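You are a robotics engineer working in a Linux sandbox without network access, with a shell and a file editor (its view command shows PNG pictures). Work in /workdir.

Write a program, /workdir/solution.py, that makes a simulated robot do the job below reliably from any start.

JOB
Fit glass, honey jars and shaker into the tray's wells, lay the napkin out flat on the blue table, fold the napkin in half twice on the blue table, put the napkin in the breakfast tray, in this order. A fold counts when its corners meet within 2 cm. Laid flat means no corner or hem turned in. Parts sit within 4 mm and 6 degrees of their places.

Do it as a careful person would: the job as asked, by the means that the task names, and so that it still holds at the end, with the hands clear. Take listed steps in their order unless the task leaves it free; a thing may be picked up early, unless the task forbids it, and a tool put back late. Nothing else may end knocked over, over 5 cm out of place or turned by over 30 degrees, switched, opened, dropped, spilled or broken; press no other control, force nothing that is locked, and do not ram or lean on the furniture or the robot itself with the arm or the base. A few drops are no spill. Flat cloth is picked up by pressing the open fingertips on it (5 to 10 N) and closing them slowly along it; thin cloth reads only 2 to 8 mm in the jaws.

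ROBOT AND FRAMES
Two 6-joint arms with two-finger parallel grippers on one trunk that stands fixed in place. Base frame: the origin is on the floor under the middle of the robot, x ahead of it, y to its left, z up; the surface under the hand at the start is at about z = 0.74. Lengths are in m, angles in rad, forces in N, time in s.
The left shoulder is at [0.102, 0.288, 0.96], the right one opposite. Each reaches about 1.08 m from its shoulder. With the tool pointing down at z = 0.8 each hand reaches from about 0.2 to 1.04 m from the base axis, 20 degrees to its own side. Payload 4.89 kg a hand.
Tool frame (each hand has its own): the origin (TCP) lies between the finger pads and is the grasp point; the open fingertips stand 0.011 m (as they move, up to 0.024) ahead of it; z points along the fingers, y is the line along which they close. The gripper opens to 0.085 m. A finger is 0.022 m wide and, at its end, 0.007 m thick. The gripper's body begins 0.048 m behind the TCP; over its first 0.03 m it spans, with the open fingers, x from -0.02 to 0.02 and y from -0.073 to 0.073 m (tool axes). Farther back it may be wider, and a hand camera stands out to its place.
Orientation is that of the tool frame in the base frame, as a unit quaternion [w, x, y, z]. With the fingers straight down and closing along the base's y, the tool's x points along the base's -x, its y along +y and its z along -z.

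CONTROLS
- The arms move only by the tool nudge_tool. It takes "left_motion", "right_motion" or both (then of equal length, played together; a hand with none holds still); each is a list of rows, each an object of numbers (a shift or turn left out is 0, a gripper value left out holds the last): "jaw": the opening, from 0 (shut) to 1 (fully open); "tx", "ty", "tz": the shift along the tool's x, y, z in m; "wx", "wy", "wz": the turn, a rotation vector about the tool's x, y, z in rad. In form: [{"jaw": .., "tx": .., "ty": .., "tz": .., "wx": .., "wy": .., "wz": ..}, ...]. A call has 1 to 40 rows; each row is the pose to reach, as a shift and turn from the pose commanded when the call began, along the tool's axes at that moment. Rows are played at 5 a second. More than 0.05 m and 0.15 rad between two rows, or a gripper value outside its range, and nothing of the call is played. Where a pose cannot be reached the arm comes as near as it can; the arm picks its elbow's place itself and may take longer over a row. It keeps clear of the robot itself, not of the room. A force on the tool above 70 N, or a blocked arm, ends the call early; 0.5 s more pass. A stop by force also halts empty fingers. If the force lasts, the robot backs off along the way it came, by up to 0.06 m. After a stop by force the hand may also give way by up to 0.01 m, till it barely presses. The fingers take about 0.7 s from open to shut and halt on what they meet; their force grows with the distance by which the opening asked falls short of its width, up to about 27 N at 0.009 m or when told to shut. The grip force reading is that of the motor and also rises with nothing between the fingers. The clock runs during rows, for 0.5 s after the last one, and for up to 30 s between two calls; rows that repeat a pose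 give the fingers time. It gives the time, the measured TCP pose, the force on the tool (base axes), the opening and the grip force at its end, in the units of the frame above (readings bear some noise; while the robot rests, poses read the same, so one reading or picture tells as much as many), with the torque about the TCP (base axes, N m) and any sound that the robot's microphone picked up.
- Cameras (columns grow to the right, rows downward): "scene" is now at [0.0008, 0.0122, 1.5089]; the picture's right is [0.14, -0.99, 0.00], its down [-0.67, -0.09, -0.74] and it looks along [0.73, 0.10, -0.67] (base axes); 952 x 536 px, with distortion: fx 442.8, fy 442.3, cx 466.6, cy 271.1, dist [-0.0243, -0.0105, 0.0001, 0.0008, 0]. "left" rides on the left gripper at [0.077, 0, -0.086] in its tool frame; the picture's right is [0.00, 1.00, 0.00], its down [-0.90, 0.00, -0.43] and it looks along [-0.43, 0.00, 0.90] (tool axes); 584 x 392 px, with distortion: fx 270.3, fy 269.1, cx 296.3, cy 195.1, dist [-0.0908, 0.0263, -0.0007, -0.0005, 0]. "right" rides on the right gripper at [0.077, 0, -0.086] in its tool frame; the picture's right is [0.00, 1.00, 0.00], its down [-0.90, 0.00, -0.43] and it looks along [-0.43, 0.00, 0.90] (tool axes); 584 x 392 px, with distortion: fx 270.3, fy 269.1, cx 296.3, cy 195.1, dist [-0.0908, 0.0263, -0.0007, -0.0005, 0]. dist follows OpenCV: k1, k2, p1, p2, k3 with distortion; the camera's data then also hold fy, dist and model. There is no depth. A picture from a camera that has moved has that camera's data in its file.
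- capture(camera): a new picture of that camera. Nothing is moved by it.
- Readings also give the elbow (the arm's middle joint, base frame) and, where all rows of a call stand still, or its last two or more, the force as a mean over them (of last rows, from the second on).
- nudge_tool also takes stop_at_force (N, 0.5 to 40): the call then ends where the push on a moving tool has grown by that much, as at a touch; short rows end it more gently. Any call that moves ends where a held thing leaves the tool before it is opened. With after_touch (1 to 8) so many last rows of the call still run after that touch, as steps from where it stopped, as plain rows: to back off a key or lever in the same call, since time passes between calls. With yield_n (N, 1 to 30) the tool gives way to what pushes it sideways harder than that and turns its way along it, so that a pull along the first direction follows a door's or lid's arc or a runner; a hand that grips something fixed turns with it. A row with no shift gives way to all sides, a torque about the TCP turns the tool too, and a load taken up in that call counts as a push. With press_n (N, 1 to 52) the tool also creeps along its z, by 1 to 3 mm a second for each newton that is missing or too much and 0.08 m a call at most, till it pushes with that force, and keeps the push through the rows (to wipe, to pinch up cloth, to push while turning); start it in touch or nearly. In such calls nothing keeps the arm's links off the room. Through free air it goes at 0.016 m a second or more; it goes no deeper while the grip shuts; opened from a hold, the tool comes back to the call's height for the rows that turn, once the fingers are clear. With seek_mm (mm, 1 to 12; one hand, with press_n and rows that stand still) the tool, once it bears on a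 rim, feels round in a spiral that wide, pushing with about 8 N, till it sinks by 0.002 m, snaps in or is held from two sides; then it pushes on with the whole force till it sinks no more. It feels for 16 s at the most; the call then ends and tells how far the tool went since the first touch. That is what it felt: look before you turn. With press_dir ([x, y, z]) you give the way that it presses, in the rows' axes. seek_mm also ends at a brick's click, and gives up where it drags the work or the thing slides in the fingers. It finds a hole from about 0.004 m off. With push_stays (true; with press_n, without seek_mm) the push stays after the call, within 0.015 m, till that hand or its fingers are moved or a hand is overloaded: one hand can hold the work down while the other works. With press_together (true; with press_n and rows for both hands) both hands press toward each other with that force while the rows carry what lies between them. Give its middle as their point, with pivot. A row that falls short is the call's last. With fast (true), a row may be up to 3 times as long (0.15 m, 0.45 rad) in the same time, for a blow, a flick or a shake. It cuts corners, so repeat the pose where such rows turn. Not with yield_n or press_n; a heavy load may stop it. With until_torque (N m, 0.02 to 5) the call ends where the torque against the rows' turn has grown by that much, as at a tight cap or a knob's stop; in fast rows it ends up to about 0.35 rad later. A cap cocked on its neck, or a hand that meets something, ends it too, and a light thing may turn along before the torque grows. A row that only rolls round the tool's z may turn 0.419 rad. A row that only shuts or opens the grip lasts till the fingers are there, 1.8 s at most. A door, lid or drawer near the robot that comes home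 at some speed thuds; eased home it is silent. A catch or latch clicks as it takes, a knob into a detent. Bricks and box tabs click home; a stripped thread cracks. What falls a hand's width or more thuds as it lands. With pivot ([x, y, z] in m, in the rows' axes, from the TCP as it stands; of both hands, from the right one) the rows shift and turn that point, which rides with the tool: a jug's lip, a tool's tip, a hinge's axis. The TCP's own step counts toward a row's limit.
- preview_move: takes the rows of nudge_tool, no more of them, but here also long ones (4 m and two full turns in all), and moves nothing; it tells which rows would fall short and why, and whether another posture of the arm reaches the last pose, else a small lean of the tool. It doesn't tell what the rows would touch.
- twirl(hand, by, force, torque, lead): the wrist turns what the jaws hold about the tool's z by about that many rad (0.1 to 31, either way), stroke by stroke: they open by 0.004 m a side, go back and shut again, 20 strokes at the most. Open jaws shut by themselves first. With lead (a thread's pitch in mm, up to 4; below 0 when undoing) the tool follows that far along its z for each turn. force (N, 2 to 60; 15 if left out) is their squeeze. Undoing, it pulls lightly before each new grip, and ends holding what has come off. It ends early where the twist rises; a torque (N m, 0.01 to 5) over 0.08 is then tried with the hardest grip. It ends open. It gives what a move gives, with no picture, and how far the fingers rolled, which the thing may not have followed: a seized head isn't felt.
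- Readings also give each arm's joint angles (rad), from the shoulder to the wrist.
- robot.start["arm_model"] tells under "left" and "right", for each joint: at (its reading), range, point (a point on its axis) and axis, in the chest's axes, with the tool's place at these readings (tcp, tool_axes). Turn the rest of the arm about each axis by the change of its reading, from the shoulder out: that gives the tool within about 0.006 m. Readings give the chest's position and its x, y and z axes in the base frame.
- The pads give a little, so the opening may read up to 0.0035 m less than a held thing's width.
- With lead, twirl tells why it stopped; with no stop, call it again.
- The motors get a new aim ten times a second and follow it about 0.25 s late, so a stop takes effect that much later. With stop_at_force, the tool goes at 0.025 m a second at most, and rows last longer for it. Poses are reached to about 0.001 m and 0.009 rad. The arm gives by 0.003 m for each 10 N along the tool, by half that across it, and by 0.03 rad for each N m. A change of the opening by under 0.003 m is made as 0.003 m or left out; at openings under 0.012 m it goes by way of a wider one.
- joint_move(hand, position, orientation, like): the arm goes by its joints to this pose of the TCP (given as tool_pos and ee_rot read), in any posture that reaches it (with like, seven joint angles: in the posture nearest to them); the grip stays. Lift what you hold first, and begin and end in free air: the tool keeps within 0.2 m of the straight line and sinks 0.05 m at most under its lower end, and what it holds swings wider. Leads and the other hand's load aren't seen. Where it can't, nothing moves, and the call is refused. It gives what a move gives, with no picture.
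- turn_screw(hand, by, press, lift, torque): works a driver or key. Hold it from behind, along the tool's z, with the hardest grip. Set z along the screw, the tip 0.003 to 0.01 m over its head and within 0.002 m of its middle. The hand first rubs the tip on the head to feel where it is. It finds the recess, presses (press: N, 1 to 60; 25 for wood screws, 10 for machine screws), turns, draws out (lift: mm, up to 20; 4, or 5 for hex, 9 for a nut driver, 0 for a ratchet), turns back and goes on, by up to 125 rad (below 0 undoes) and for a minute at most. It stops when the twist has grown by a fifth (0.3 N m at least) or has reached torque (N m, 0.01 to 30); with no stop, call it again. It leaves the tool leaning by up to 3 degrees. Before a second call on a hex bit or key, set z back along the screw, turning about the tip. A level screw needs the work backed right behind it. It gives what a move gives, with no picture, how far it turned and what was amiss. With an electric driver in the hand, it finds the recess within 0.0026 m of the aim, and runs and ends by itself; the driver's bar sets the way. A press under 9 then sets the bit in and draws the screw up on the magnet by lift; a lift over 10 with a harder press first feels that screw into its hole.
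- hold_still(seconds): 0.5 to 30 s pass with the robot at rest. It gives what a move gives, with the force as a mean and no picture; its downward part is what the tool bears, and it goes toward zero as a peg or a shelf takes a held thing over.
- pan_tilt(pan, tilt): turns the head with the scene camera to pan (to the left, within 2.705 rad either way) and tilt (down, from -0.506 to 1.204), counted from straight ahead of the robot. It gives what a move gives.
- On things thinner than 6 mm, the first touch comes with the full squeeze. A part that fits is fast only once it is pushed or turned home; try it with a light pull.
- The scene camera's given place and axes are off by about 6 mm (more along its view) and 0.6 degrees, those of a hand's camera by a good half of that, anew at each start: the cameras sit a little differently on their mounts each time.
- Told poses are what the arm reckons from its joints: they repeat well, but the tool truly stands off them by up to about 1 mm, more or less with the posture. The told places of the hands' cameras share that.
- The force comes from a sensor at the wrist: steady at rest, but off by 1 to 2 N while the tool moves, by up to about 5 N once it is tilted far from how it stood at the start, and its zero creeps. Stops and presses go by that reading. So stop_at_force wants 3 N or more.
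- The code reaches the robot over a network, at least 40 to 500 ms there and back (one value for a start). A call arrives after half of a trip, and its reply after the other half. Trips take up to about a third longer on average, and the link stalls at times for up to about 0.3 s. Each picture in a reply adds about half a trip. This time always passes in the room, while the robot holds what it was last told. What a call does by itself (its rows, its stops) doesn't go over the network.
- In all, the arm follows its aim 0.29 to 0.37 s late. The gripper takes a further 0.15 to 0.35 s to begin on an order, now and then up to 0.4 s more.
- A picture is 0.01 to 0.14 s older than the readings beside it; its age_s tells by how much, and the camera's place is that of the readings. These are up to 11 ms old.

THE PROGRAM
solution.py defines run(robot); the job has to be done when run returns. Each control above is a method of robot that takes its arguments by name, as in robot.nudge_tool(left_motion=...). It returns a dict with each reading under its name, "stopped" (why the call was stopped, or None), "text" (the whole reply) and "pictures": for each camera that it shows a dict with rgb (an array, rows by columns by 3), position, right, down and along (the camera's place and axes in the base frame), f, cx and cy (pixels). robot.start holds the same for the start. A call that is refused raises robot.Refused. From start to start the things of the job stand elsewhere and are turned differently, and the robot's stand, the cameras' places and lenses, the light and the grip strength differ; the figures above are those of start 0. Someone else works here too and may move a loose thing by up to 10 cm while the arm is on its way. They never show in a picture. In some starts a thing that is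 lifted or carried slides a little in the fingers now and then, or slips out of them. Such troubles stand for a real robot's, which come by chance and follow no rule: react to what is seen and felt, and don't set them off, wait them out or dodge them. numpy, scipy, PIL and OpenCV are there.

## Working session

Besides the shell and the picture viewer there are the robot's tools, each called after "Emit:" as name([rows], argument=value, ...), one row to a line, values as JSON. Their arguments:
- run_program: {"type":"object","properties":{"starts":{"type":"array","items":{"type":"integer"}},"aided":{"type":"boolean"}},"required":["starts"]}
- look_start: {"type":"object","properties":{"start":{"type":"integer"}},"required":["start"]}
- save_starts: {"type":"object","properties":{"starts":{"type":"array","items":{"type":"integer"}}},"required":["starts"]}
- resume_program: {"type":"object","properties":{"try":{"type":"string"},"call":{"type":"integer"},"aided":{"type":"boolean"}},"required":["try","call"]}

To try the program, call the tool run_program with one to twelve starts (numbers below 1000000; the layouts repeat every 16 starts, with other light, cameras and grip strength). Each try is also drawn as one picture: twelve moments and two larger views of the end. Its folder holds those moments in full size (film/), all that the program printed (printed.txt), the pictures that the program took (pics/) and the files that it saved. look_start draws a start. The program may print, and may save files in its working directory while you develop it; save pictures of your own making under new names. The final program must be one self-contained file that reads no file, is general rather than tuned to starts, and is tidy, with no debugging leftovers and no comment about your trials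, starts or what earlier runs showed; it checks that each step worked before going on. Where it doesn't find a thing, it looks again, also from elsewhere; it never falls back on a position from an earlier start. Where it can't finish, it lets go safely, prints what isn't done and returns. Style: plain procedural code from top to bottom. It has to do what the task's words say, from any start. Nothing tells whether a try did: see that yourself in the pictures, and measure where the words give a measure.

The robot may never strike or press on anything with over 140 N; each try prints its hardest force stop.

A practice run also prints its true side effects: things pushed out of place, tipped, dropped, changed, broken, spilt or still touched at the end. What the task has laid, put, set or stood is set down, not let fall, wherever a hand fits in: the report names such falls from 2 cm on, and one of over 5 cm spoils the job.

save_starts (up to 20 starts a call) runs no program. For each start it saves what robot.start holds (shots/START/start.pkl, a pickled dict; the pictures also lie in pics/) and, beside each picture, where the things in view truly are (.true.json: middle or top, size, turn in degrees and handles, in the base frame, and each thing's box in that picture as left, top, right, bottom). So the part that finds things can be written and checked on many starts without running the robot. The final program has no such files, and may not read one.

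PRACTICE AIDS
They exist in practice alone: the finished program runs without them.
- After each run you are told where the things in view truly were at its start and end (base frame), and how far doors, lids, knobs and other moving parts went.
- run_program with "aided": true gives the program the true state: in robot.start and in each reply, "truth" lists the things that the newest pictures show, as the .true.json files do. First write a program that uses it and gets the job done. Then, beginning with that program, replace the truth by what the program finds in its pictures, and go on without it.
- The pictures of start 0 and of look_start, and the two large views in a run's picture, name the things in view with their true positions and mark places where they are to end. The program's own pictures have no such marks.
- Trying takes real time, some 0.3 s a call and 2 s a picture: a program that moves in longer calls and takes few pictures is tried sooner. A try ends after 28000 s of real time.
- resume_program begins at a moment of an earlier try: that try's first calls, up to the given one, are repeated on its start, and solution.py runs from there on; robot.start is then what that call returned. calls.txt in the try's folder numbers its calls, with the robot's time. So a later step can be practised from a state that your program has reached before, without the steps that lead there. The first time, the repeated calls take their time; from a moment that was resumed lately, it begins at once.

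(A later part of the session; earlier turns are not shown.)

Emit:
run_program(starts=[550009,650010,750011,850012,123457,234562,345679,456788,567891,678910,789101,891024])

```text
start 550009: the program ran to its end; ended at 463 s after 242 calls; force stops 0; side effects: none; picture: runs/074_start550009/film.png
truly, at the start (base frame, m): breakfast tray middle [0.835, 0.414, 0.755], turned 178.0 degrees; juice glass middle [0.907, 0.229, 0.783], turned -87.0 degrees; honey jar middle [0.769, 0.229, 0.77], turned -97.0 degrees; honey jar middle [0.925, 0.145, 0.77], turned -122.0 degrees; salt shaker middle [0.882, 0.056, 0.773], turned -97.0 degrees; napkin middle [0.823, -0.12, 0.759], its own corners [[0.855, -0.084, 0.74], [0.915, -0.179, 0.743], [0.846, -0.227, 0.741], [0.706, -0.003, 0.742]], 25% lying open; blue table top [0.89, 0.1, 0.74], turned 0.0 degrees; breakfast tray top [0.797, 0.415, 0.746], turned 178.0 degrees
truly, at the end (base frame, m): breakfast tray middle [0.933, 0.414, 0.755], turned 178.0 degrees; juice glass middle [1.052, 0.324, 0.789], turned -88.0 degrees; honey jar middle [1.053, 0.39, 0.776], turned -126.0 degrees; honey jar middle [1.056, 0.453, 0.776], turned -105.0 degrees; salt shaker middle [1.058, 0.507, 0.779], turned -74.0 degrees; napkin middle [0.887, 0.417, 0.748], its own corners [[0.789, 0.338, 0.747], [0.788, 0.338, 0.749], [0.789, 0.334, 0.748], [0.789, 0.337, 0.747]], 26% lying open; blue table top [0.89, 0.1, 0.74], turned 0.0 degrees; breakfast tray top [0.896, 0.416, 0.746], turned 178.0 degrees
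truly, parts that move: back right burner knob turns from 0 (shut) to 180 (open) degrees: 0 at the start, 0 to 0 on the way, 0 at the end
The job is done.

start 650010: the program ran to its end; ended at 413 s after 226 calls; force stops 0; side effects: none; picture: runs/074_start650010/film.png
truly, at the start (base frame, m): breakfast tray middle [0.849, 0.423, 0.755], turned 179.0 degrees; juice glass middle [0.928, 0.219, 0.783], turned -78.0 degrees; honey jar middle [0.786, 0.233, 0.77], turned -89.0 degrees; honey jar middle [0.88, 0.125, 0.77], turned -86.0 degrees; salt shaker middle [0.804, 0.103, 0.773], turned -109.0 degrees; napkin middle [0.823, -0.12, 0.759], its own corners [[0.855, -0.084, 0.74], [0.915, -0.179, 0.743], [0.846, -0.227, 0.741], [0.706, -0.003, 0.742]], 25% lying open; blue table top [0.89, 0.1, 0.74], turned 0.0 degrees; breakfast tray top [0.811, 0.423, 0.746], turned 179.0 degrees
truly, at the end (base frame, m): breakfast tray middle [0.849, 0.427, 0.755], turned 179.0 degrees; juice glass middle [0.969, 0.338, 0.789], turned -70.0 degrees; honey jar middle [0.97, 0.407, 0.776], turned -135.0 degrees; honey jar middle [0.97, 0.467, 0.776], turned -12.0 degrees; salt shaker middle [0.971, 0.523, 0.779], turned -23.0 degrees; napkin middle [0.808, 0.426, 0.748], its own corners [[0.714, 0.339, 0.747], [0.716, 0.341, 0.749], [0.715, 0.338, 0.748], [0.715, 0.338, 0.747]], 26% lying open; blue table top [0.89, 0.1, 0.74], turned 0.0 degrees; breakfast tray top [0.811, 0.428, 0.746], turned 179.0 degrees
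truly, parts that move: back right burner knob turns from 0 (shut) to 180 (open) degrees: 0 at the start, 0 to 0 on the way, 0 at the end
The job is done.

start 750011: the program ran to its end; ended at 347 s after 226 calls; force stops 0; side effects: none; picture: runs/074_start750011/film.png
truly, at the start (base frame, m): breakfast tray middle [0.807, 0.425, 0.755], turned -180.0 degrees; juice glass middle [0.916, 0.215, 0.783], turned -68.0 degrees; honey jar middle [0.751, 0.196, 0.77], turned -76.0 degrees; honey jar middle [0.927, 0.135, 0.77], turned -78.0 degrees; salt shaker middle [0.861, 0.067, 0.773], turned -66.0 degrees; napkin middle [0.823, -0.12, 0.759], its own corners [[0.855, -0.084, 0.74], [0.915, -0.179, 0.743], [0.846, -0.227, 0.741], [0.706, -0.003, 0.742]], 25% lying open; blue table top [0.89, 0.1, 0.74], turned 0.0 degrees; breakfast tray top [0.769, 0.424, 0.746], turned -180.0 degrees; burner grate middle [0.684, 0.877, 0.965], turned 0.0 degrees
truly, at the end (base frame, m): breakfast tray middle [0.902, 0.41, 0.755], turned -179.0 degrees; juice glass middle [1.024, 0.325, 0.789], turned -62.0 degrees; honey jar middle [1.022, 0.393, 0.776], turned -122.0 degrees; honey jar middle [1.023, 0.454, 0.776], turned -95.0 degrees; salt shaker middle [1.022, 0.509, 0.779], turned -43.0 degrees; napkin middle [0.861, 0.406, 0.748], its own corners [[0.77, 0.316, 0.747], [0.774, 0.317, 0.749], [0.773, 0.315, 0.748], [0.771, 0.315, 0.747]], 26% lying open; blue table top [0.89, 0.1, 0.74], turned 0.0 degrees; breakfast tray top [0.864, 0.409, 0.746], turned -179.0 degrees
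truly, parts that move: back right burner knob turns from 0 (shut) to 180 (open) degrees: 0 at the start, 0 to 0 on the way, 0 at the end
The job is done.

start 850012: the program ran to its end; ended at 400 s after 227 calls; force stops 0; side effects: none; picture: runs/074_start850012/film.png
truly, at the start (base frame, m): breakfast tray middle [0.855, 0.424, 0.755], turned -179.0 degrees; juice glass middle [0.898, 0.229, 0.783], turned -100.0 degrees; honey jar middle [0.807, 0.215, 0.77], turned -91.0 degrees; honey jar middle [0.904, 0.089, 0.77], turned -142.0 degrees; salt shaker middle [0.784, 0.147, 0.773], turned -65.0 degrees; napkin middle [0.823, -0.12, 0.759], its own corners [[0.855, -0.084, 0.74], [0.915, -0.179, 0.743], [0.846, -0.227, 0.741], [0.706, -0.003, 0.742]], 25% lying open; blue table top [0.89, 0.1, 0.74], turned 0.0 degrees; breakfast tray top [0.817, 0.423, 0.746], turned -179.0 degrees
truly, at the end (base frame, m): breakfast tray middle [0.86, 0.427, 0.755], turned 180.0 degrees; juice glass middle [0.981, 0.34, 0.789], turned -95.0 degrees; honey jar middle [0.981, 0.407, 0.776], turned -109.0 degrees; honey jar middle [0.98, 0.47, 0.776], turned -69.0 degrees; salt shaker middle [0.982, 0.522, 0.779], turned 25.0 degrees; napkin middle [0.817, 0.426, 0.748], its own corners [[0.727, 0.336, 0.747], [0.728, 0.341, 0.749], [0.726, 0.336, 0.748], [0.73, 0.336, 0.747]], 25% lying open; blue table top [0.89, 0.1, 0.74], turned 0.0 degrees; breakfast tray top [0.822, 0.427, 0.746], turned 180.0 degrees
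truly, parts that move: back right burner knob turns from 0 (shut) to 180 (open) degrees: 0 at the start, 0 to 0 on the way, 0 at the end
The job is done.

start 123457: the program ran to its end; ended at 358 s after 232 calls; force stops 0; side effects: none; picture: runs/074_start123457/film.png
truly, at the start (base frame, m): breakfast tray middle [0.824, 0.42, 0.755], turned -180.0 degrees; juice glass middle [0.888, 0.234, 0.783], turned -92.0 degrees; honey jar middle [0.807, 0.241, 0.77], turned -82.0 degrees; honey jar middle [0.872, 0.114, 0.77], turned -109.0 degrees; salt shaker middle [0.797, 0.173, 0.773], turned -79.0 degrees; napkin middle [0.823, -0.12, 0.759], its own corners [[0.855, -0.084, 0.74], [0.915, -0.179, 0.743], [0.846, -0.227, 0.741], [0.706, -0.003, 0.742]], 25% lying open; blue table top [0.89, 0.1, 0.74], turned 0.0 degrees; breakfast tray top [0.786, 0.42, 0.746], turned -180.0 degrees
truly, at the end (base frame, m): breakfast tray middle [0.825, 0.42, 0.755], turned -180.0 degrees; juice glass middle [0.945, 0.334, 0.789], turned -86.0 degrees; honey jar middle [0.945, 0.402, 0.776], turned -128.0 degrees; honey jar middle [0.945, 0.461, 0.776], turned -34.0 degrees; salt shaker middle [0.945, 0.518, 0.779], turned 6.0 degrees; napkin middle [0.785, 0.423, 0.748], its own corners [[0.699, 0.333, 0.747], [0.698, 0.331, 0.749], [0.697, 0.328, 0.748], [0.695, 0.333, 0.747]], 26% lying open; blue table top [0.89, 0.1, 0.74], turned 0.0 degrees; breakfast tray top [0.787, 0.42, 0.746], turned -180.0 degrees
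truly, parts that move: back right burner knob turns from 0 (shut) to 180 (open) degrees: 0 at the start, 0 to 0 on the way, 0 at the end
The job is done.

start 234562: the program ran to its end; ended at 391 s after 227 calls; force stops 0; side effects: none; picture: runs/074_start234562/film.png
truly, at the start (base frame, m): breakfast tray middle [0.929, 0.425, 0.755], turned -178.0 degrees; juice glass middle [0.927, 0.227, 0.783], turned -107.0 degrees; honey jar middle [0.836, 0.25, 0.77], turned -87.0 degrees; honey jar middle [0.882, 0.143, 0.77], turned -139.0 degrees; salt shaker middle [0.767, 0.15, 0.773], turned -91.0 degrees; napkin middle [0.823, -0.12, 0.759], its own corners [[0.855, -0.084, 0.74], [0.915, -0.179, 0.743], [0.846, -0.227, 0.741], [0.706, -0.003, 0.742]], 25% lying open; blue table top [0.89, 0.1, 0.74], turned 0.0 degrees; breakfast tray top [0.891, 0.424, 0.746], turned -178.0 degrees
truly, at the end (base frame, m): breakfast tray middle [0.929, 0.424, 0.755], turned -178.0 degrees; juice glass middle [1.053, 0.34, 0.789], turned -101.0 degrees; honey jar middle [1.05, 0.409, 0.776], turned -81.0 degrees; honey jar middle [1.047, 0.47, 0.776], turned -119.0 degrees; salt shaker middle [1.047, 0.526, 0.779], turned -63.0 degrees; napkin middle [0.889, 0.42, 0.748], its own corners [[0.803, 0.325, 0.747], [0.803, 0.328, 0.749], [0.804, 0.323, 0.748], [0.806, 0.325, 0.747]], 26% lying open; blue table top [0.89, 0.1, 0.74], turned 0.0 degrees; breakfast tray top [0.891, 0.422, 0.746], turned -178.0 degrees
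truly, parts that move: back right burner knob turns from 0 (shut) to 180 (open) degrees: 0 at the start, 0 to 0 on the way, 0 at the end
The job is done.

start 345679: the program ran to its end; ended at 430 s after 232 calls; force stops 0; side effects: none; picture: runs/074_start345679/film.png
truly, at the start (base frame, m): breakfast tray middle [0.835, 0.431, 0.755], turned 179.0 degrees; juice glass middle [0.932, 0.21, 0.783], turned -94.0 degrees; honey jar middle [0.818, 0.206, 0.77], turned -85.0 degrees; honey jar middle [0.895, 0.095, 0.77], turned -102.0 degrees; salt shaker middle [0.829, 0.111, 0.773], turned -97.0 degrees; napkin middle [0.823, -0.12, 0.759], its own corners [[0.855, -0.084, 0.74], [0.915, -0.179, 0.743], [0.846, -0.227, 0.741], [0.706, -0.003, 0.742]], 25% lying open; blue table top [0.89, 0.1, 0.74], turned 0.0 degrees; breakfast tray top [0.797, 0.432, 0.746], turned 179.0 degrees
truly, at the end (base frame, m): breakfast tray middle [0.838, 0.445, 0.755], turned 178.0 degrees; juice glass middle [0.956, 0.355, 0.789], turned -90.0 degrees; honey jar middle [0.958, 0.423, 0.776], turned -131.0 degrees; honey jar middle [0.96, 0.484, 0.776], turned -29.0 degrees; salt shaker middle [0.962, 0.536, 0.779], turned -11.0 degrees; napkin middle [0.794, 0.444, 0.748], its own corners [[0.7, 0.359, 0.747], [0.7, 0.359, 0.749], [0.7, 0.356, 0.748], [0.702, 0.358, 0.747]], 26% lying open; blue table top [0.89, 0.1, 0.74], turned 0.0 degrees; breakfast tray top [0.8, 0.446, 0.746], turned 178.0 degrees
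truly, parts that move: back right burner knob turns from 0 (shut) to 180 (open) degrees: 0 at the start, 0 to 0 on the way, 0 at the end
The job is done.

start 456788: the program ran to its end; ended at 395 s after 231 calls; force stops 0; side effects: none; picture: runs/074_start456788/film.png
truly, at the start (base frame, m): breakfast tray middle [0.84, 0.429, 0.755], turned -178.0 degrees; juice glass middle [0.951, 0.233, 0.783], turned -87.0 degrees; honey jar middle [0.777, 0.243, 0.77], turned -84.0 degrees; honey jar middle [0.871, 0.222, 0.77], turned -117.0 degrees; salt shaker middle [0.913, 0.113, 0.773], turned -59.0 degrees; napkin middle [0.823, -0.12, 0.759], its own corners [[0.855, -0.084, 0.74], [0.915, -0.179, 0.743], [0.846, -0.227, 0.741], [0.706, -0.003, 0.742]], 25% lying open; blue table top [0.89, 0.1, 0.74], turned 0.0 degrees; breakfast tray top [0.802, 0.427, 0.746], turned -178.0 degrees; burner grate middle [0.684, 0.877, 0.965], turned 0.0 degrees
truly, at the end (base frame, m): breakfast tray middle [0.84, 0.428, 0.755], turned -178.0 degrees; juice glass middle [0.965, 0.346, 0.789], turned -81.0 degrees; honey jar middle [0.959, 0.475, 0.776], turned -71.0 degrees; honey jar middle [0.961, 0.413, 0.776], turned -162.0 degrees; salt shaker middle [0.957, 0.53, 0.779], turned 33.0 degrees; napkin middle [0.798, 0.428, 0.748], its own corners [[0.714, 0.334, 0.747], [0.714, 0.334, 0.75], [0.714, 0.331, 0.749], [0.715, 0.334, 0.748]], 26% lying open; blue table top [0.89, 0.1, 0.74], turned 0.0 degrees; breakfast tray top [0.802, 0.427, 0.746], turned -178.0 degrees
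truly, parts that move: back right burner knob turns from 0 (shut) to 180 (open) degrees: 0 at the start, 0 to 0 on the way, 0 at the end
The job is done.

start 567891: the program ran to its end; ended at 359 s after 216 calls; force stops 0; side effects: none; picture: runs/074_start567891/film.png
truly, at the start (base frame, m): breakfast tray middle [0.87, 0.425, 0.755], turned 179.0 degrees; juice glass middle [0.891, 0.237, 0.783], turned -89.0 degrees; honey jar middle [0.82, 0.222, 0.77], turned -90.0 degrees; honey jar middle [0.905, 0.093, 0.77], turned -81.0 degrees; salt shaker middle [0.785, 0.137, 0.773], turned -116.0 degrees; napkin middle [0.823, -0.12, 0.759], its own corners [[0.855, -0.084, 0.74], [0.915, -0.179, 0.743], [0.846, -0.227, 0.741], [0.706, -0.003, 0.742]], 25% lying open; blue table top [0.89, 0.1, 0.74], turned 0.0 degrees; breakfast tray top [0.832, 0.425, 0.746], turned 179.0 degrees
truly, at the end (base frame, m): breakfast tray middle [0.87, 0.425, 0.755], turned 179.0 degrees; juice glass middle [0.99, 0.337, 0.789], turned -83.0 degrees; honey jar middle [0.991, 0.404, 0.776], turned -136.0 degrees; honey jar middle [0.992, 0.465, 0.776], turned -115.0 degrees; salt shaker middle [0.993, 0.52, 0.779], turned -41.0 degrees; napkin middle [0.828, 0.428, 0.748], its own corners [[0.74, 0.339, 0.747], [0.741, 0.335, 0.749], [0.741, 0.331, 0.748], [0.738, 0.339, 0.748]], 25% lying open; blue table top [0.89, 0.1, 0.74], turned 0.0 degrees; breakfast tray top [0.832, 0.425, 0.746], turned 179.0 degrees
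truly, parts that move: back right burner knob turns from 0 (shut) to 180 (open) degrees: 0 at the start, 0 to 0 on the way, 0 at the end
The job is done.

start 678910: the program ran to its end; ended at 427 s after 230 calls; force stops 0; side effects: none; picture: runs/074_start678910/film.png
truly, at the start (base frame, m): breakfast tray middle [0.861, 0.432, 0.755], turned 180.0 degrees; juice glass middle [0.914, 0.222, 0.783], turned -99.0 degrees; honey jar middle [0.805, 0.25, 0.77], turned -79.0 degrees; honey jar middle [0.881, 0.122, 0.77], turned -98.0 degrees; salt shaker middle [0.814, 0.178, 0.773], turned -62.0 degrees; napkin middle [0.823, -0.12, 0.759], its own corners [[0.855, -0.084, 0.74], [0.915, -0.179, 0.743], [0.846, -0.227, 0.741], [0.706, -0.003, 0.742]], 25% lying open; blue table top [0.89, 0.1, 0.74], turned 0.0 degrees; breakfast tray top [0.823, 0.432, 0.746], turned 180.0 degrees
truly, at the end (base frame, m): breakfast tray middle [0.861, 0.44, 0.755], turned 180.0 degrees; juice glass middle [0.982, 0.353, 0.789], turned -94.0 degrees; honey jar middle [0.982, 0.42, 0.776], turned -113.0 degrees; honey jar middle [0.982, 0.482, 0.776], turned -24.0 degrees; salt shaker middle [0.983, 0.537, 0.779], turned 12.0 degrees; napkin middle [0.819, 0.445, 0.748], its own corners [[0.728, 0.357, 0.747], [0.73, 0.357, 0.749], [0.73, 0.351, 0.748], [0.727, 0.357, 0.747]], 26% lying open; blue table top [0.89, 0.1, 0.74], turned 0.0 degrees; breakfast tray top [0.823, 0.44, 0.746], turned 180.0 degrees
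truly, parts that move: back right burner knob turns from 0 (shut) to 180 (open) degrees: 0 at the start, 0 to 0 on the way, 0 at the end
The job is done.

start 789101: the program ran to its end; ended at 435 s after 217 calls; force stops 0; side effects: none; picture: runs/074_start789101/film.png
truly, at the start (base frame, m): breakfast tray middle [0.82, 0.413, 0.755], turned -176.0 degrees; juice glass middle [0.926, 0.216, 0.783], turned -89.0 degrees; honey jar middle [0.819, 0.229, 0.77], turned -86.0 degrees; honey jar middle [0.906, 0.118, 0.77], turned -108.0 degrees; salt shaker middle [0.758, 0.17, 0.773], turned -61.0 degrees; napkin middle [0.823, -0.12, 0.759], its own corners [[0.855, -0.084, 0.74], [0.915, -0.179, 0.743], [0.846, -0.227, 0.741], [0.706, -0.003, 0.742]], 25% lying open; blue table top [0.89, 0.1, 0.74], turned 0.0 degrees; breakfast tray top [0.782, 0.41, 0.746], turned -176.0 degrees
truly, at the end (base frame, m): breakfast tray middle [0.82, 0.413, 0.755], turned -176.0 degrees; juice glass middle [0.947, 0.335, 0.789], turned -84.0 degrees; honey jar middle [0.942, 0.402, 0.776], turned -79.0 degrees; honey jar middle [0.937, 0.463, 0.776], turned -27.0 degrees; salt shaker middle [0.934, 0.517, 0.779], turned 25.0 degrees; napkin middle [0.776, 0.411, 0.749], its own corners [[0.685, 0.323, 0.747], [0.69, 0.321, 0.749], [0.687, 0.318, 0.748], [0.688, 0.32, 0.747]], 25% lying open; blue table top [0.89, 0.1, 0.74], turned 0.0 degrees; breakfast tray top [0.782, 0.41, 0.746], turned -176.0 degrees
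truly, parts that move: back right burner knob turns from 0 (shut) to 180 (open) degrees: 0 at the start, 0 to 0 on the way, 0 at the end
The job is done.

start 891024: the program ran to its end; ended at 464 s after 226 calls; force stops 0; side effects: none; picture: runs/074_start891024/film.png
truly, at the start (base frame, m): breakfast tray middle [0.878, 0.423, 0.755], turned -180.0 degrees; juice glass middle [0.939, 0.218, 0.783], turned -108.0 degrees; honey jar middle [0.807, 0.239, 0.77], turned -107.0 degrees; honey jar middle [0.906, 0.116, 0.77], turned -121.0 degrees; salt shaker middle [0.81, 0.12, 0.773], turned -73.0 degrees; napkin middle [0.823, -0.12, 0.759], its own corners [[0.855, -0.084, 0.74], [0.915, -0.179, 0.743], [0.846, -0.227, 0.741], [0.706, -0.003, 0.742]], 25% lying open; blue table top [0.89, 0.1, 0.74], turned 0.0 degrees; breakfast tray top [0.84, 0.423, 0.746], turned -180.0 degrees
truly, at the end (base frame, m): breakfast tray middle [0.883, 0.427, 0.755], turned 179.0 degrees; juice glass middle [1.003, 0.34, 0.789], turned -104.0 degrees; honey jar middle [1.004, 0.406, 0.776], turned -148.0 degrees; honey jar middle [1.005, 0.466, 0.776], turned -53.0 degrees; salt shaker middle [1.005, 0.524, 0.779], turned -24.0 degrees; napkin middle [0.84, 0.433, 0.749], its own corners [[0.747, 0.348, 0.747], [0.752, 0.343, 0.749], [0.75, 0.34, 0.748], [0.747, 0.348, 0.747]], 25% lying open; blue table top [0.89, 0.1, 0.74], turned 0.0 degrees; breakfast tray top [0.845, 0.428, 0.746], turned 179.0 degrees
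truly, parts that move: back right burner knob turns from 0 (shut) to 180 (open) degrees: 0 at the start, 0 to 0 on the way, 0 at the end
The job is done.
```

```bash
cd /workdir && cat > dev/meas74.py <<'E'
import numpy as np
D={
550009:((.933,.414,178),[(1.052,.324),(1.053,.39),(1.056,.453),(1.058,.507)],[(.789,.338),(.788,.338),(.789,.334),(.789,.337)]),
650010:((.849,.427,179),[(.969,.338),(.97,.407),(.97,.467),(.971,.523)],[(.714,.339),(.716,.341),(.715,.338),(.715,.338)]),
750011:((.902,.41,-179),[(1.024,.325),(1.022,.393),(1.023,.454),(1.022,.509)],[(.77,.316),(.774,.317),(.773,.315),(.771,.315)]),
850012:((.86,.427,180),[(.981,.34),(.981,.407),(.98,.47),(.982,.522)],[(.727,.336),(.728,.341),(.726,.336),(.73,.336)]),
123457:((.825,.42,-180),[(.945,.334),(.945,.402),(.945,.461),(.945,.518)],[(.699,.333),(.698,.331),(.697,.328),(.695,.333)]),
234562:((.929,.424,-178),[(1.053,.34),(1.05,.409),(1.047,.47),(1.047,.526)],[(.803,.325),(.803,.328),(.804,.323),(.806,.325)]),
345679:((.838,.445,178),[(.956,.355),(.958,.423),(.96,.484),(.962,.536)],[(.7,.359),(.7,.359),(.7,.356),(.702,.358)]),
456788:((.84,.428,-178),[(.965,.346),(.961,.413),(.959,.475),(.957,.53)],[(.714,.334),(.714,.334),(.714,.331),(.715,.334)]),
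567891:((.87,.425,179),[(.99,.337),(.991,.404),(.992,.465),(.993,.52)],[(.74,.339),(.741,.335),(.741,.331),(.738,.339)]),
678910:((.861,.44,180),[(.982,.353),(.982,.42),(.982,.482),(.983,.537)],[(.728,.357),(.73,.357),(.73,.351),(.727,.357)]),
789101:((.82,.413,-176),[(.947,.335),(.942,.402),(.937,.463),(.934,.517)],[(.685,.323),(.69,.321),(.687,.318),(.688,.32)]),
891024:((.883,.427,179),[(1.003,.34),(1.004,.406),(1.005,.466),(1.005,.524)],[(.747,.348),(.752,.343),(.75,.34),(.747,.348)])}
Wl=np.array([(0.12,a) for a in(-.0862,-.0191,.042,.097)])
for s,(t,it,c) in D.items():
    a=np.radians(t[2]+180);R=np.array([[np.cos(a),-np.sin(a)],[np.sin(a),np.cos(a)]])
    off=np.linalg.norm((np.array(it)-t[:2])@R-Wl,axis=1)*1000; c=np.array(c)
    print(s,'well offsets mm',off.round(1),'corner gap mm',round(np.linalg.norm(c[:,None]-c,axis=2).max()*1000))
E
python3 dev/meas74.py
python3 - <<'E'
import sys,glob,cv2,os,numpy as np
ims=[]
for d in sorted(glob.glob('/workdir/runs/07[34]_*')):
    names=sorted(os.listdir(d+'/pics')); seq=''.join({'scene':'S','left':'l','right':'r'}[n.split('_')[1][:-4]] for n in names if n.endswith('.png'))
    print(d[-15:],seq)
    if '074_' in d:
        p=sorted(glob.glob(d+'/pics/*left*.png'))[-1]
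        im=cv2.imread(p); im=np.clip(im.astype(float)*235/np.percentile(im,99.7),0,255).astype(np.uint8)
        cv2.putText(im,d[-6:],(4,22),0,0.7,(60,60,255),2); ims.append(cv2.resize(im,None,fx=.8,fy=.8,interpolation=cv2.INTER_AREA))
cv2.imwrite('/workdir/v/a.png',np.vstack([np.hstack(ims[k:k+4]) for k in (0,4,8)]))
E
cmp solution.py runs/074_start550009/solution.py && cmp solution.py runs/073_start200013/solution.py && echo same file; grep -n "open(\|pickle\|truth\|dbg" solution.py; grep -n "#" solution.py | grep -v -- "-----"
```

```text
550009 well offsets mm [2.1 1.  2.  1.7] corner gap mm 4
650010 well offsets mm [1.7 1.8 0.3 1.2] corner gap mm 3
750011 well offsets mm [1.  0.3 1.8 1.7] corner gap mm 4
850012 well offsets mm [1.3 1.3 1.  2.8] corner gap mm 5
123457 well offsets mm [0.2 1.1 1.  1. ] corner gap mm 5
234562 well offsets mm [2.3 0.4 0.5 1.7] corner gap mm 5
345679 well offsets mm [1.1 1.5 1.4 1.9] corner gap mm 3
456788 well offsets mm [2.1 0.4 1.  1. ] corner gap mm 3
567891 well offsets mm [1.5 1.4 1.3 1.3] corner gap mm 9
678910 well offsets mm [1.3 1.3 1.  2. ] corner gap mm 7
789101 well offsets mm [1.3 1.  0.3 1.6] corner gap mm 5
891024 well offsets mm [2.  1.4 1.6 2.1] corner gap mm 9
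073_start140005 lrSllrrSSSlSllllllllllllllllllllllllllllllllllllllllrrlSllllrlrlrlllrlrlrllSlSll
073_start200013 lrSllrrSSSlSllSlSllllllllllllllllllllllllllllllllllllllllrrlSllllrlrlrlllrlrlrllSlSll
073_start240006 lrSllrrSSSlSllSlSlllllllllllllllllllllllllllllllllllllSllllrrlSllllrlrlrlllrlrlrllSlSlSll
073_start300014 lrSllrrSSSlSlllllllllllllllllllllllllllllSlllllllllllllrrlSllllrlrlrlllrlrlrllSlSll
073_start340007 lrSllrrSSSlSllllllllllllllllllllllllllllllllllllllSllllrrlSlllllrlrlrlllrlrlrllSlSll
073_start400015 lrSllrrSSSlSllllllllllllllllllllllllllllllllllllllllrrlSllllrlrlrlllrlrlrllSlSll
073_start440008 lrSllrrSSSlSllllllllllllllllllllllSllllllllllllllllllllllrrlSllllrlrlrlllrlrlrllSlSll
073_start500000 lrSllrrSSSlSlllllllllllllllllllllllllSllllllllllllllllllllllrrlSllllrlrlrlllrlrlrllSlSll
073_start600001 lrSllrrSSSlSllllllllllllllllllllllllllllllllllllllllrrlSlllllrlrlrlllllrlrlrllSlSll
073_start710002 lrSllrrSSSlSllllllllllllllllllllllllllllllllllllllllrrlSllllrlrlrlllrlrlrllSlSll
073_start820003 lrSllrrSSSlSllllllllllllllllllllllllllllllllllllllllrrlSllllrlrlrlllrlrlrllSlSll
073_start930004 lrSllrrSSSlSlllllllllllllllllllllllllllllllllllllllrrlSllllrlrlrlllrlrlrllSlSll
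074_start123457 lrSllrrSSSlSlllllllllllllSlllllllllllllllllllllllllllllllrrlSllllrlrlrlllrlrlrllSlSll
074_start234562 lrSllrrSSSlSllllllllllllllllllllllllllllllllllllllllrrlSlllllrlrlrlllrlrlrllSlSll
074_start345679 lrSllrrSSSlSlllllllllllllllllllllllllllllSlllllllllllSllllrrlSllllrlrlrlllrlrlrllSlSll
074_start456788 lrSllrrSSSlSlllllllllllllSlllllllllllllllllllllllllllllllrrlSllllrlrlrlllrlrlrllSlSll
074_start550009 lrSllrrSSSlSlllllllllSllllllllllllllllllllllllllllllllllllllllrrlSllllrlrlrlllrlrlrllSlSll
074_start567891 lrSllrrSSSlSllllllllllllllllllllllllllllllllllllllllrrlSllllrlrlrlllrlrlrllSlSll
074_start650010 lrSllrrSSSlSllllllllllllllllllllSllllllllllllllllllllllrrlSllllrlrlrlllrlrlrllSlSll
074_start678910 lrSllrrSSSlSllllllllllllllllllllllllllllllllllllllSllllrrlSllllrlrlrllllrlrlrllSlSll
074_start750011 lrSllrrSSSlSllSlSllllllllllllllllllllllllllllllllllllllllrrlSllllrlrlrlllrlrlrllSlSll
074_start789101 lrSllrrSSSlSlllllllllllllllllllllllllllllllllllllllrrlSllllrlrlrlllrlrlrllSlSll
074_start850012 lrSllrrSSSlSllllllllllllllllllllllllllllllllllllllSllllrrlSllllrlrlrlllrlrlrllSlSll
074_start891024 lrSllrrSSSlSlllllllllllllllllllllllllllllSlllllllllllllrrlSllllrlrlrlllrlrlrllSlSll
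same file
19:W = SimpleNamespace()  # the robot, its newest readings and all that has been measured
511:# radius, height, and the height at which the thing is held
513:# the round edge of the top: radius, upper and lower height
515:# how clearly that edge has to show in each sort of picture
521:# the heights at which a foot is carried over the table and over the tray
976:PLY = 0.00105  # what one thickness of the napkin reads in the jaws
1282:        hold = 0.05 if miss[0] > 0 else length - 0.07  # cloth can be drawn but not pushed
1317:    # a single layer settles a little short, a doubled one toward its open side
1345:            carry((-0.15, 0.04, 0.4))  # draws a lost corner back onto the table
```

View /workdir/v/a.png

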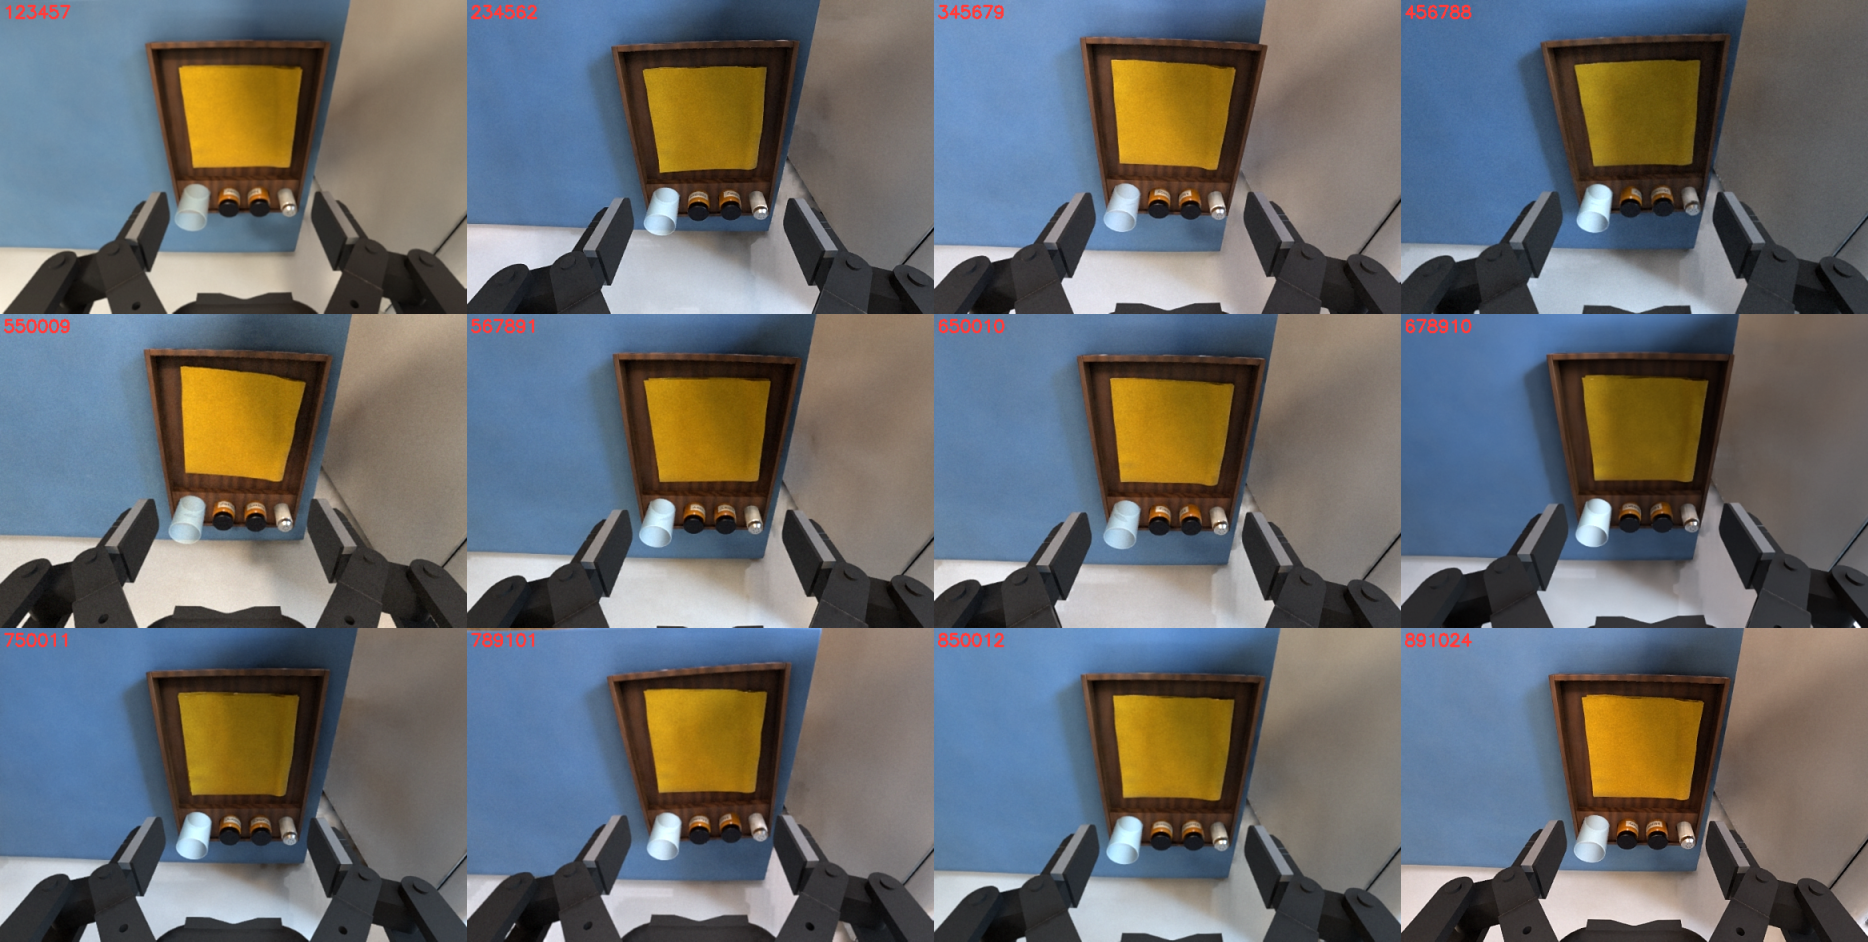

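```bash
cd /workdir && python3 - <<'E'
import sys,glob,cv2,os,re,numpy as np
rows=[]
for d in sorted(glob.glob('/workdir/runs/07[34]_*')):
    names=[n for n in sorted(os.listdir(d+'/pics')) if n.endswith('.png')]
    seq=''.join({'scene':'S','left':'l','right':'r'}[n.split('_')[1][:-4]] for n in names)
    end=seq.index('rrlS',12)
    ev=[i for i in range(18,end) if seq[i]=='S']
    first=max(i for i in range(18) if seq[i]=='S')
    if ev: print(d[-6:],'left pictures in item stage',seq[first:end].count('l'),'events after',[seq[first:i].count('l')-2 for i in ev])
    for i in ev:
        r=[]
        for k in (i-3,i-2,i-1):
            im=cv2.imread(d+'/pics/'+names[k]); im=np.clip(im.astype(float)*235/np.percentile(im,99.7),0,255).astype(np.uint8)[60:392,110:480]
            im=cv2.resize(im,None,fx=.57,fy=.57,interpolation=cv2.INTER_AREA); cv2.putText(im,d[-6:]+' '+names[k][:3],(4,16),0,0.5,(60,60,255),2); r.append(im)
        rows.append(np.pad(np.hstack(r),((0,4),(0,10),(0,0))))
rows+=[np.zeros_like(rows[0])]*(-len(rows)%3)
cv2.imwrite('/workdir/v/a.png',np.vstack([np.hstack(rows[k:k+3]) for k in range(0,len(rows),3)]))
E
```

```text
240006 left pictures in item stage 41 events after [35]
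300014 left pictures in item stage 42 events after [27]
340007 left pictures in item stage 42 events after [36]
440008 left pictures in item stage 44 events after [20]
500000 left pictures in item stage 47 events after [23]
123457 left pictures in item stage 44 events after [11]
345679 left pictures in item stage 44 events after [27, 38]
456788 left pictures in item stage 44 events after [11]
550009 left pictures in item stage 49 events after [7]
650010 left pictures in item stage 42 events after [18]
678910 left pictures in item stage 42 events after [36]
850012 left pictures in item stage 42 events after [36]
891024 left pictures in item stage 42 events after [27]
```

View /workdir/v/a.png

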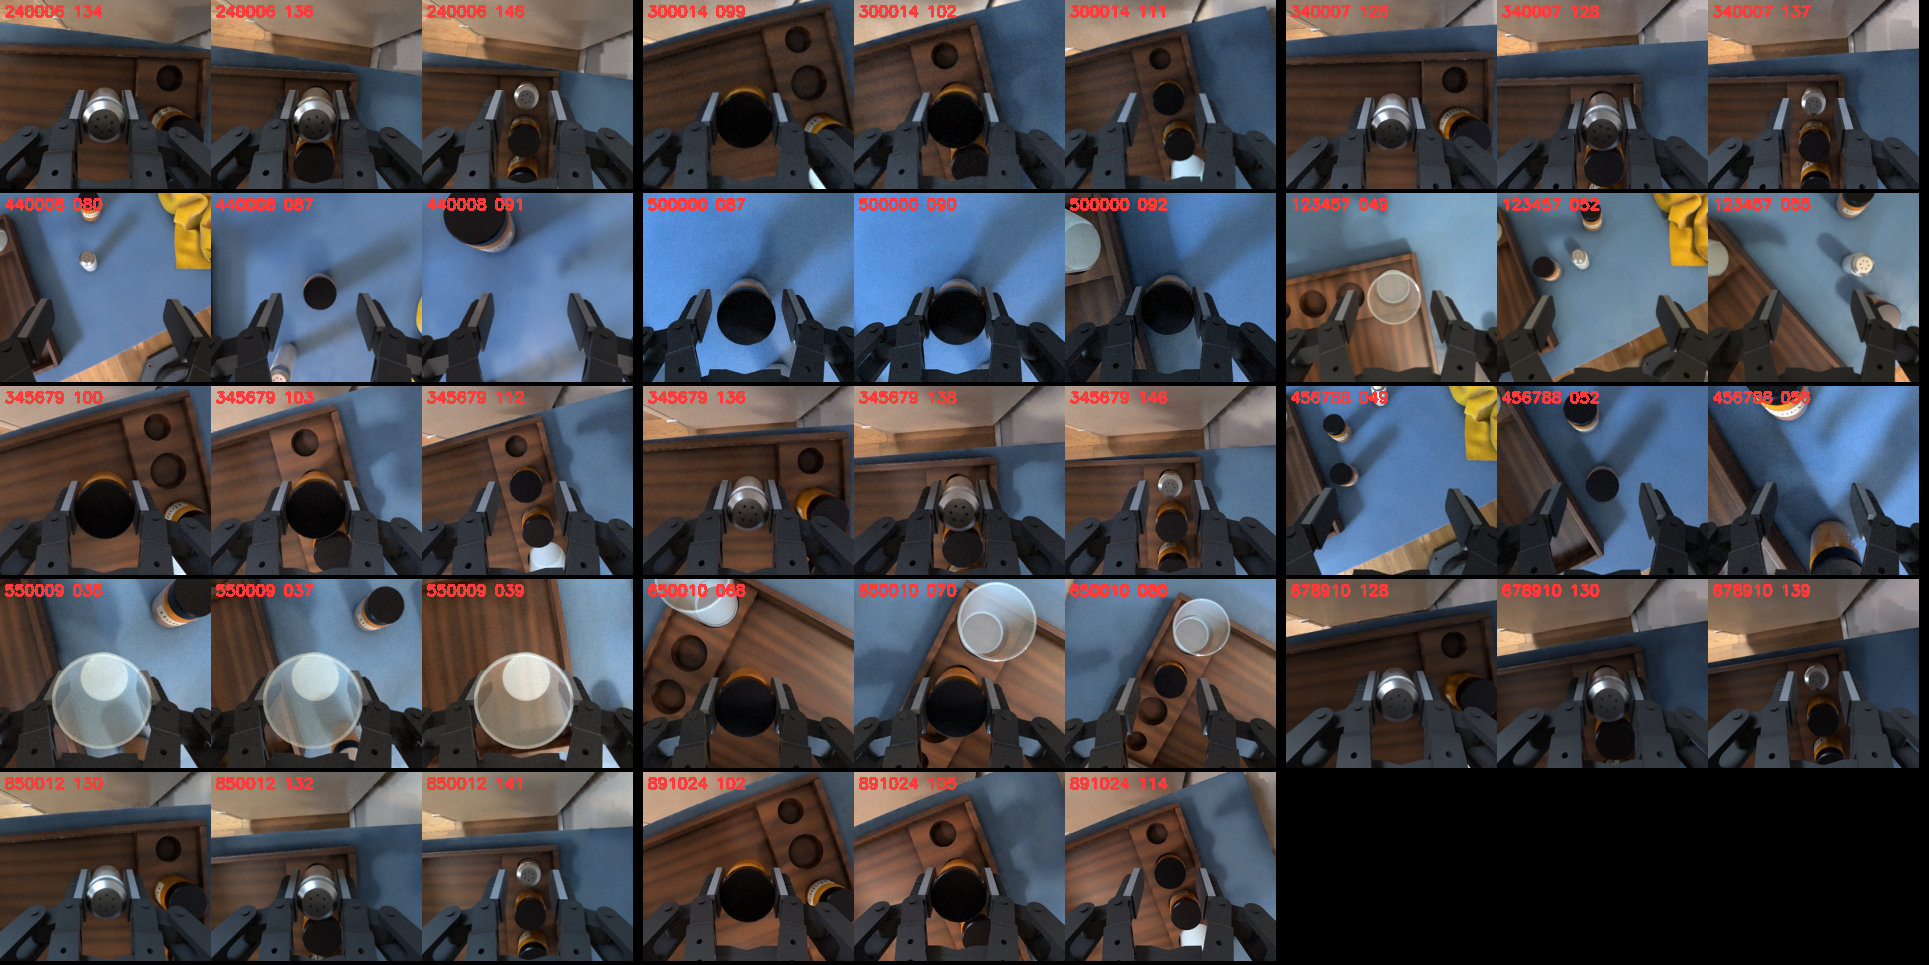

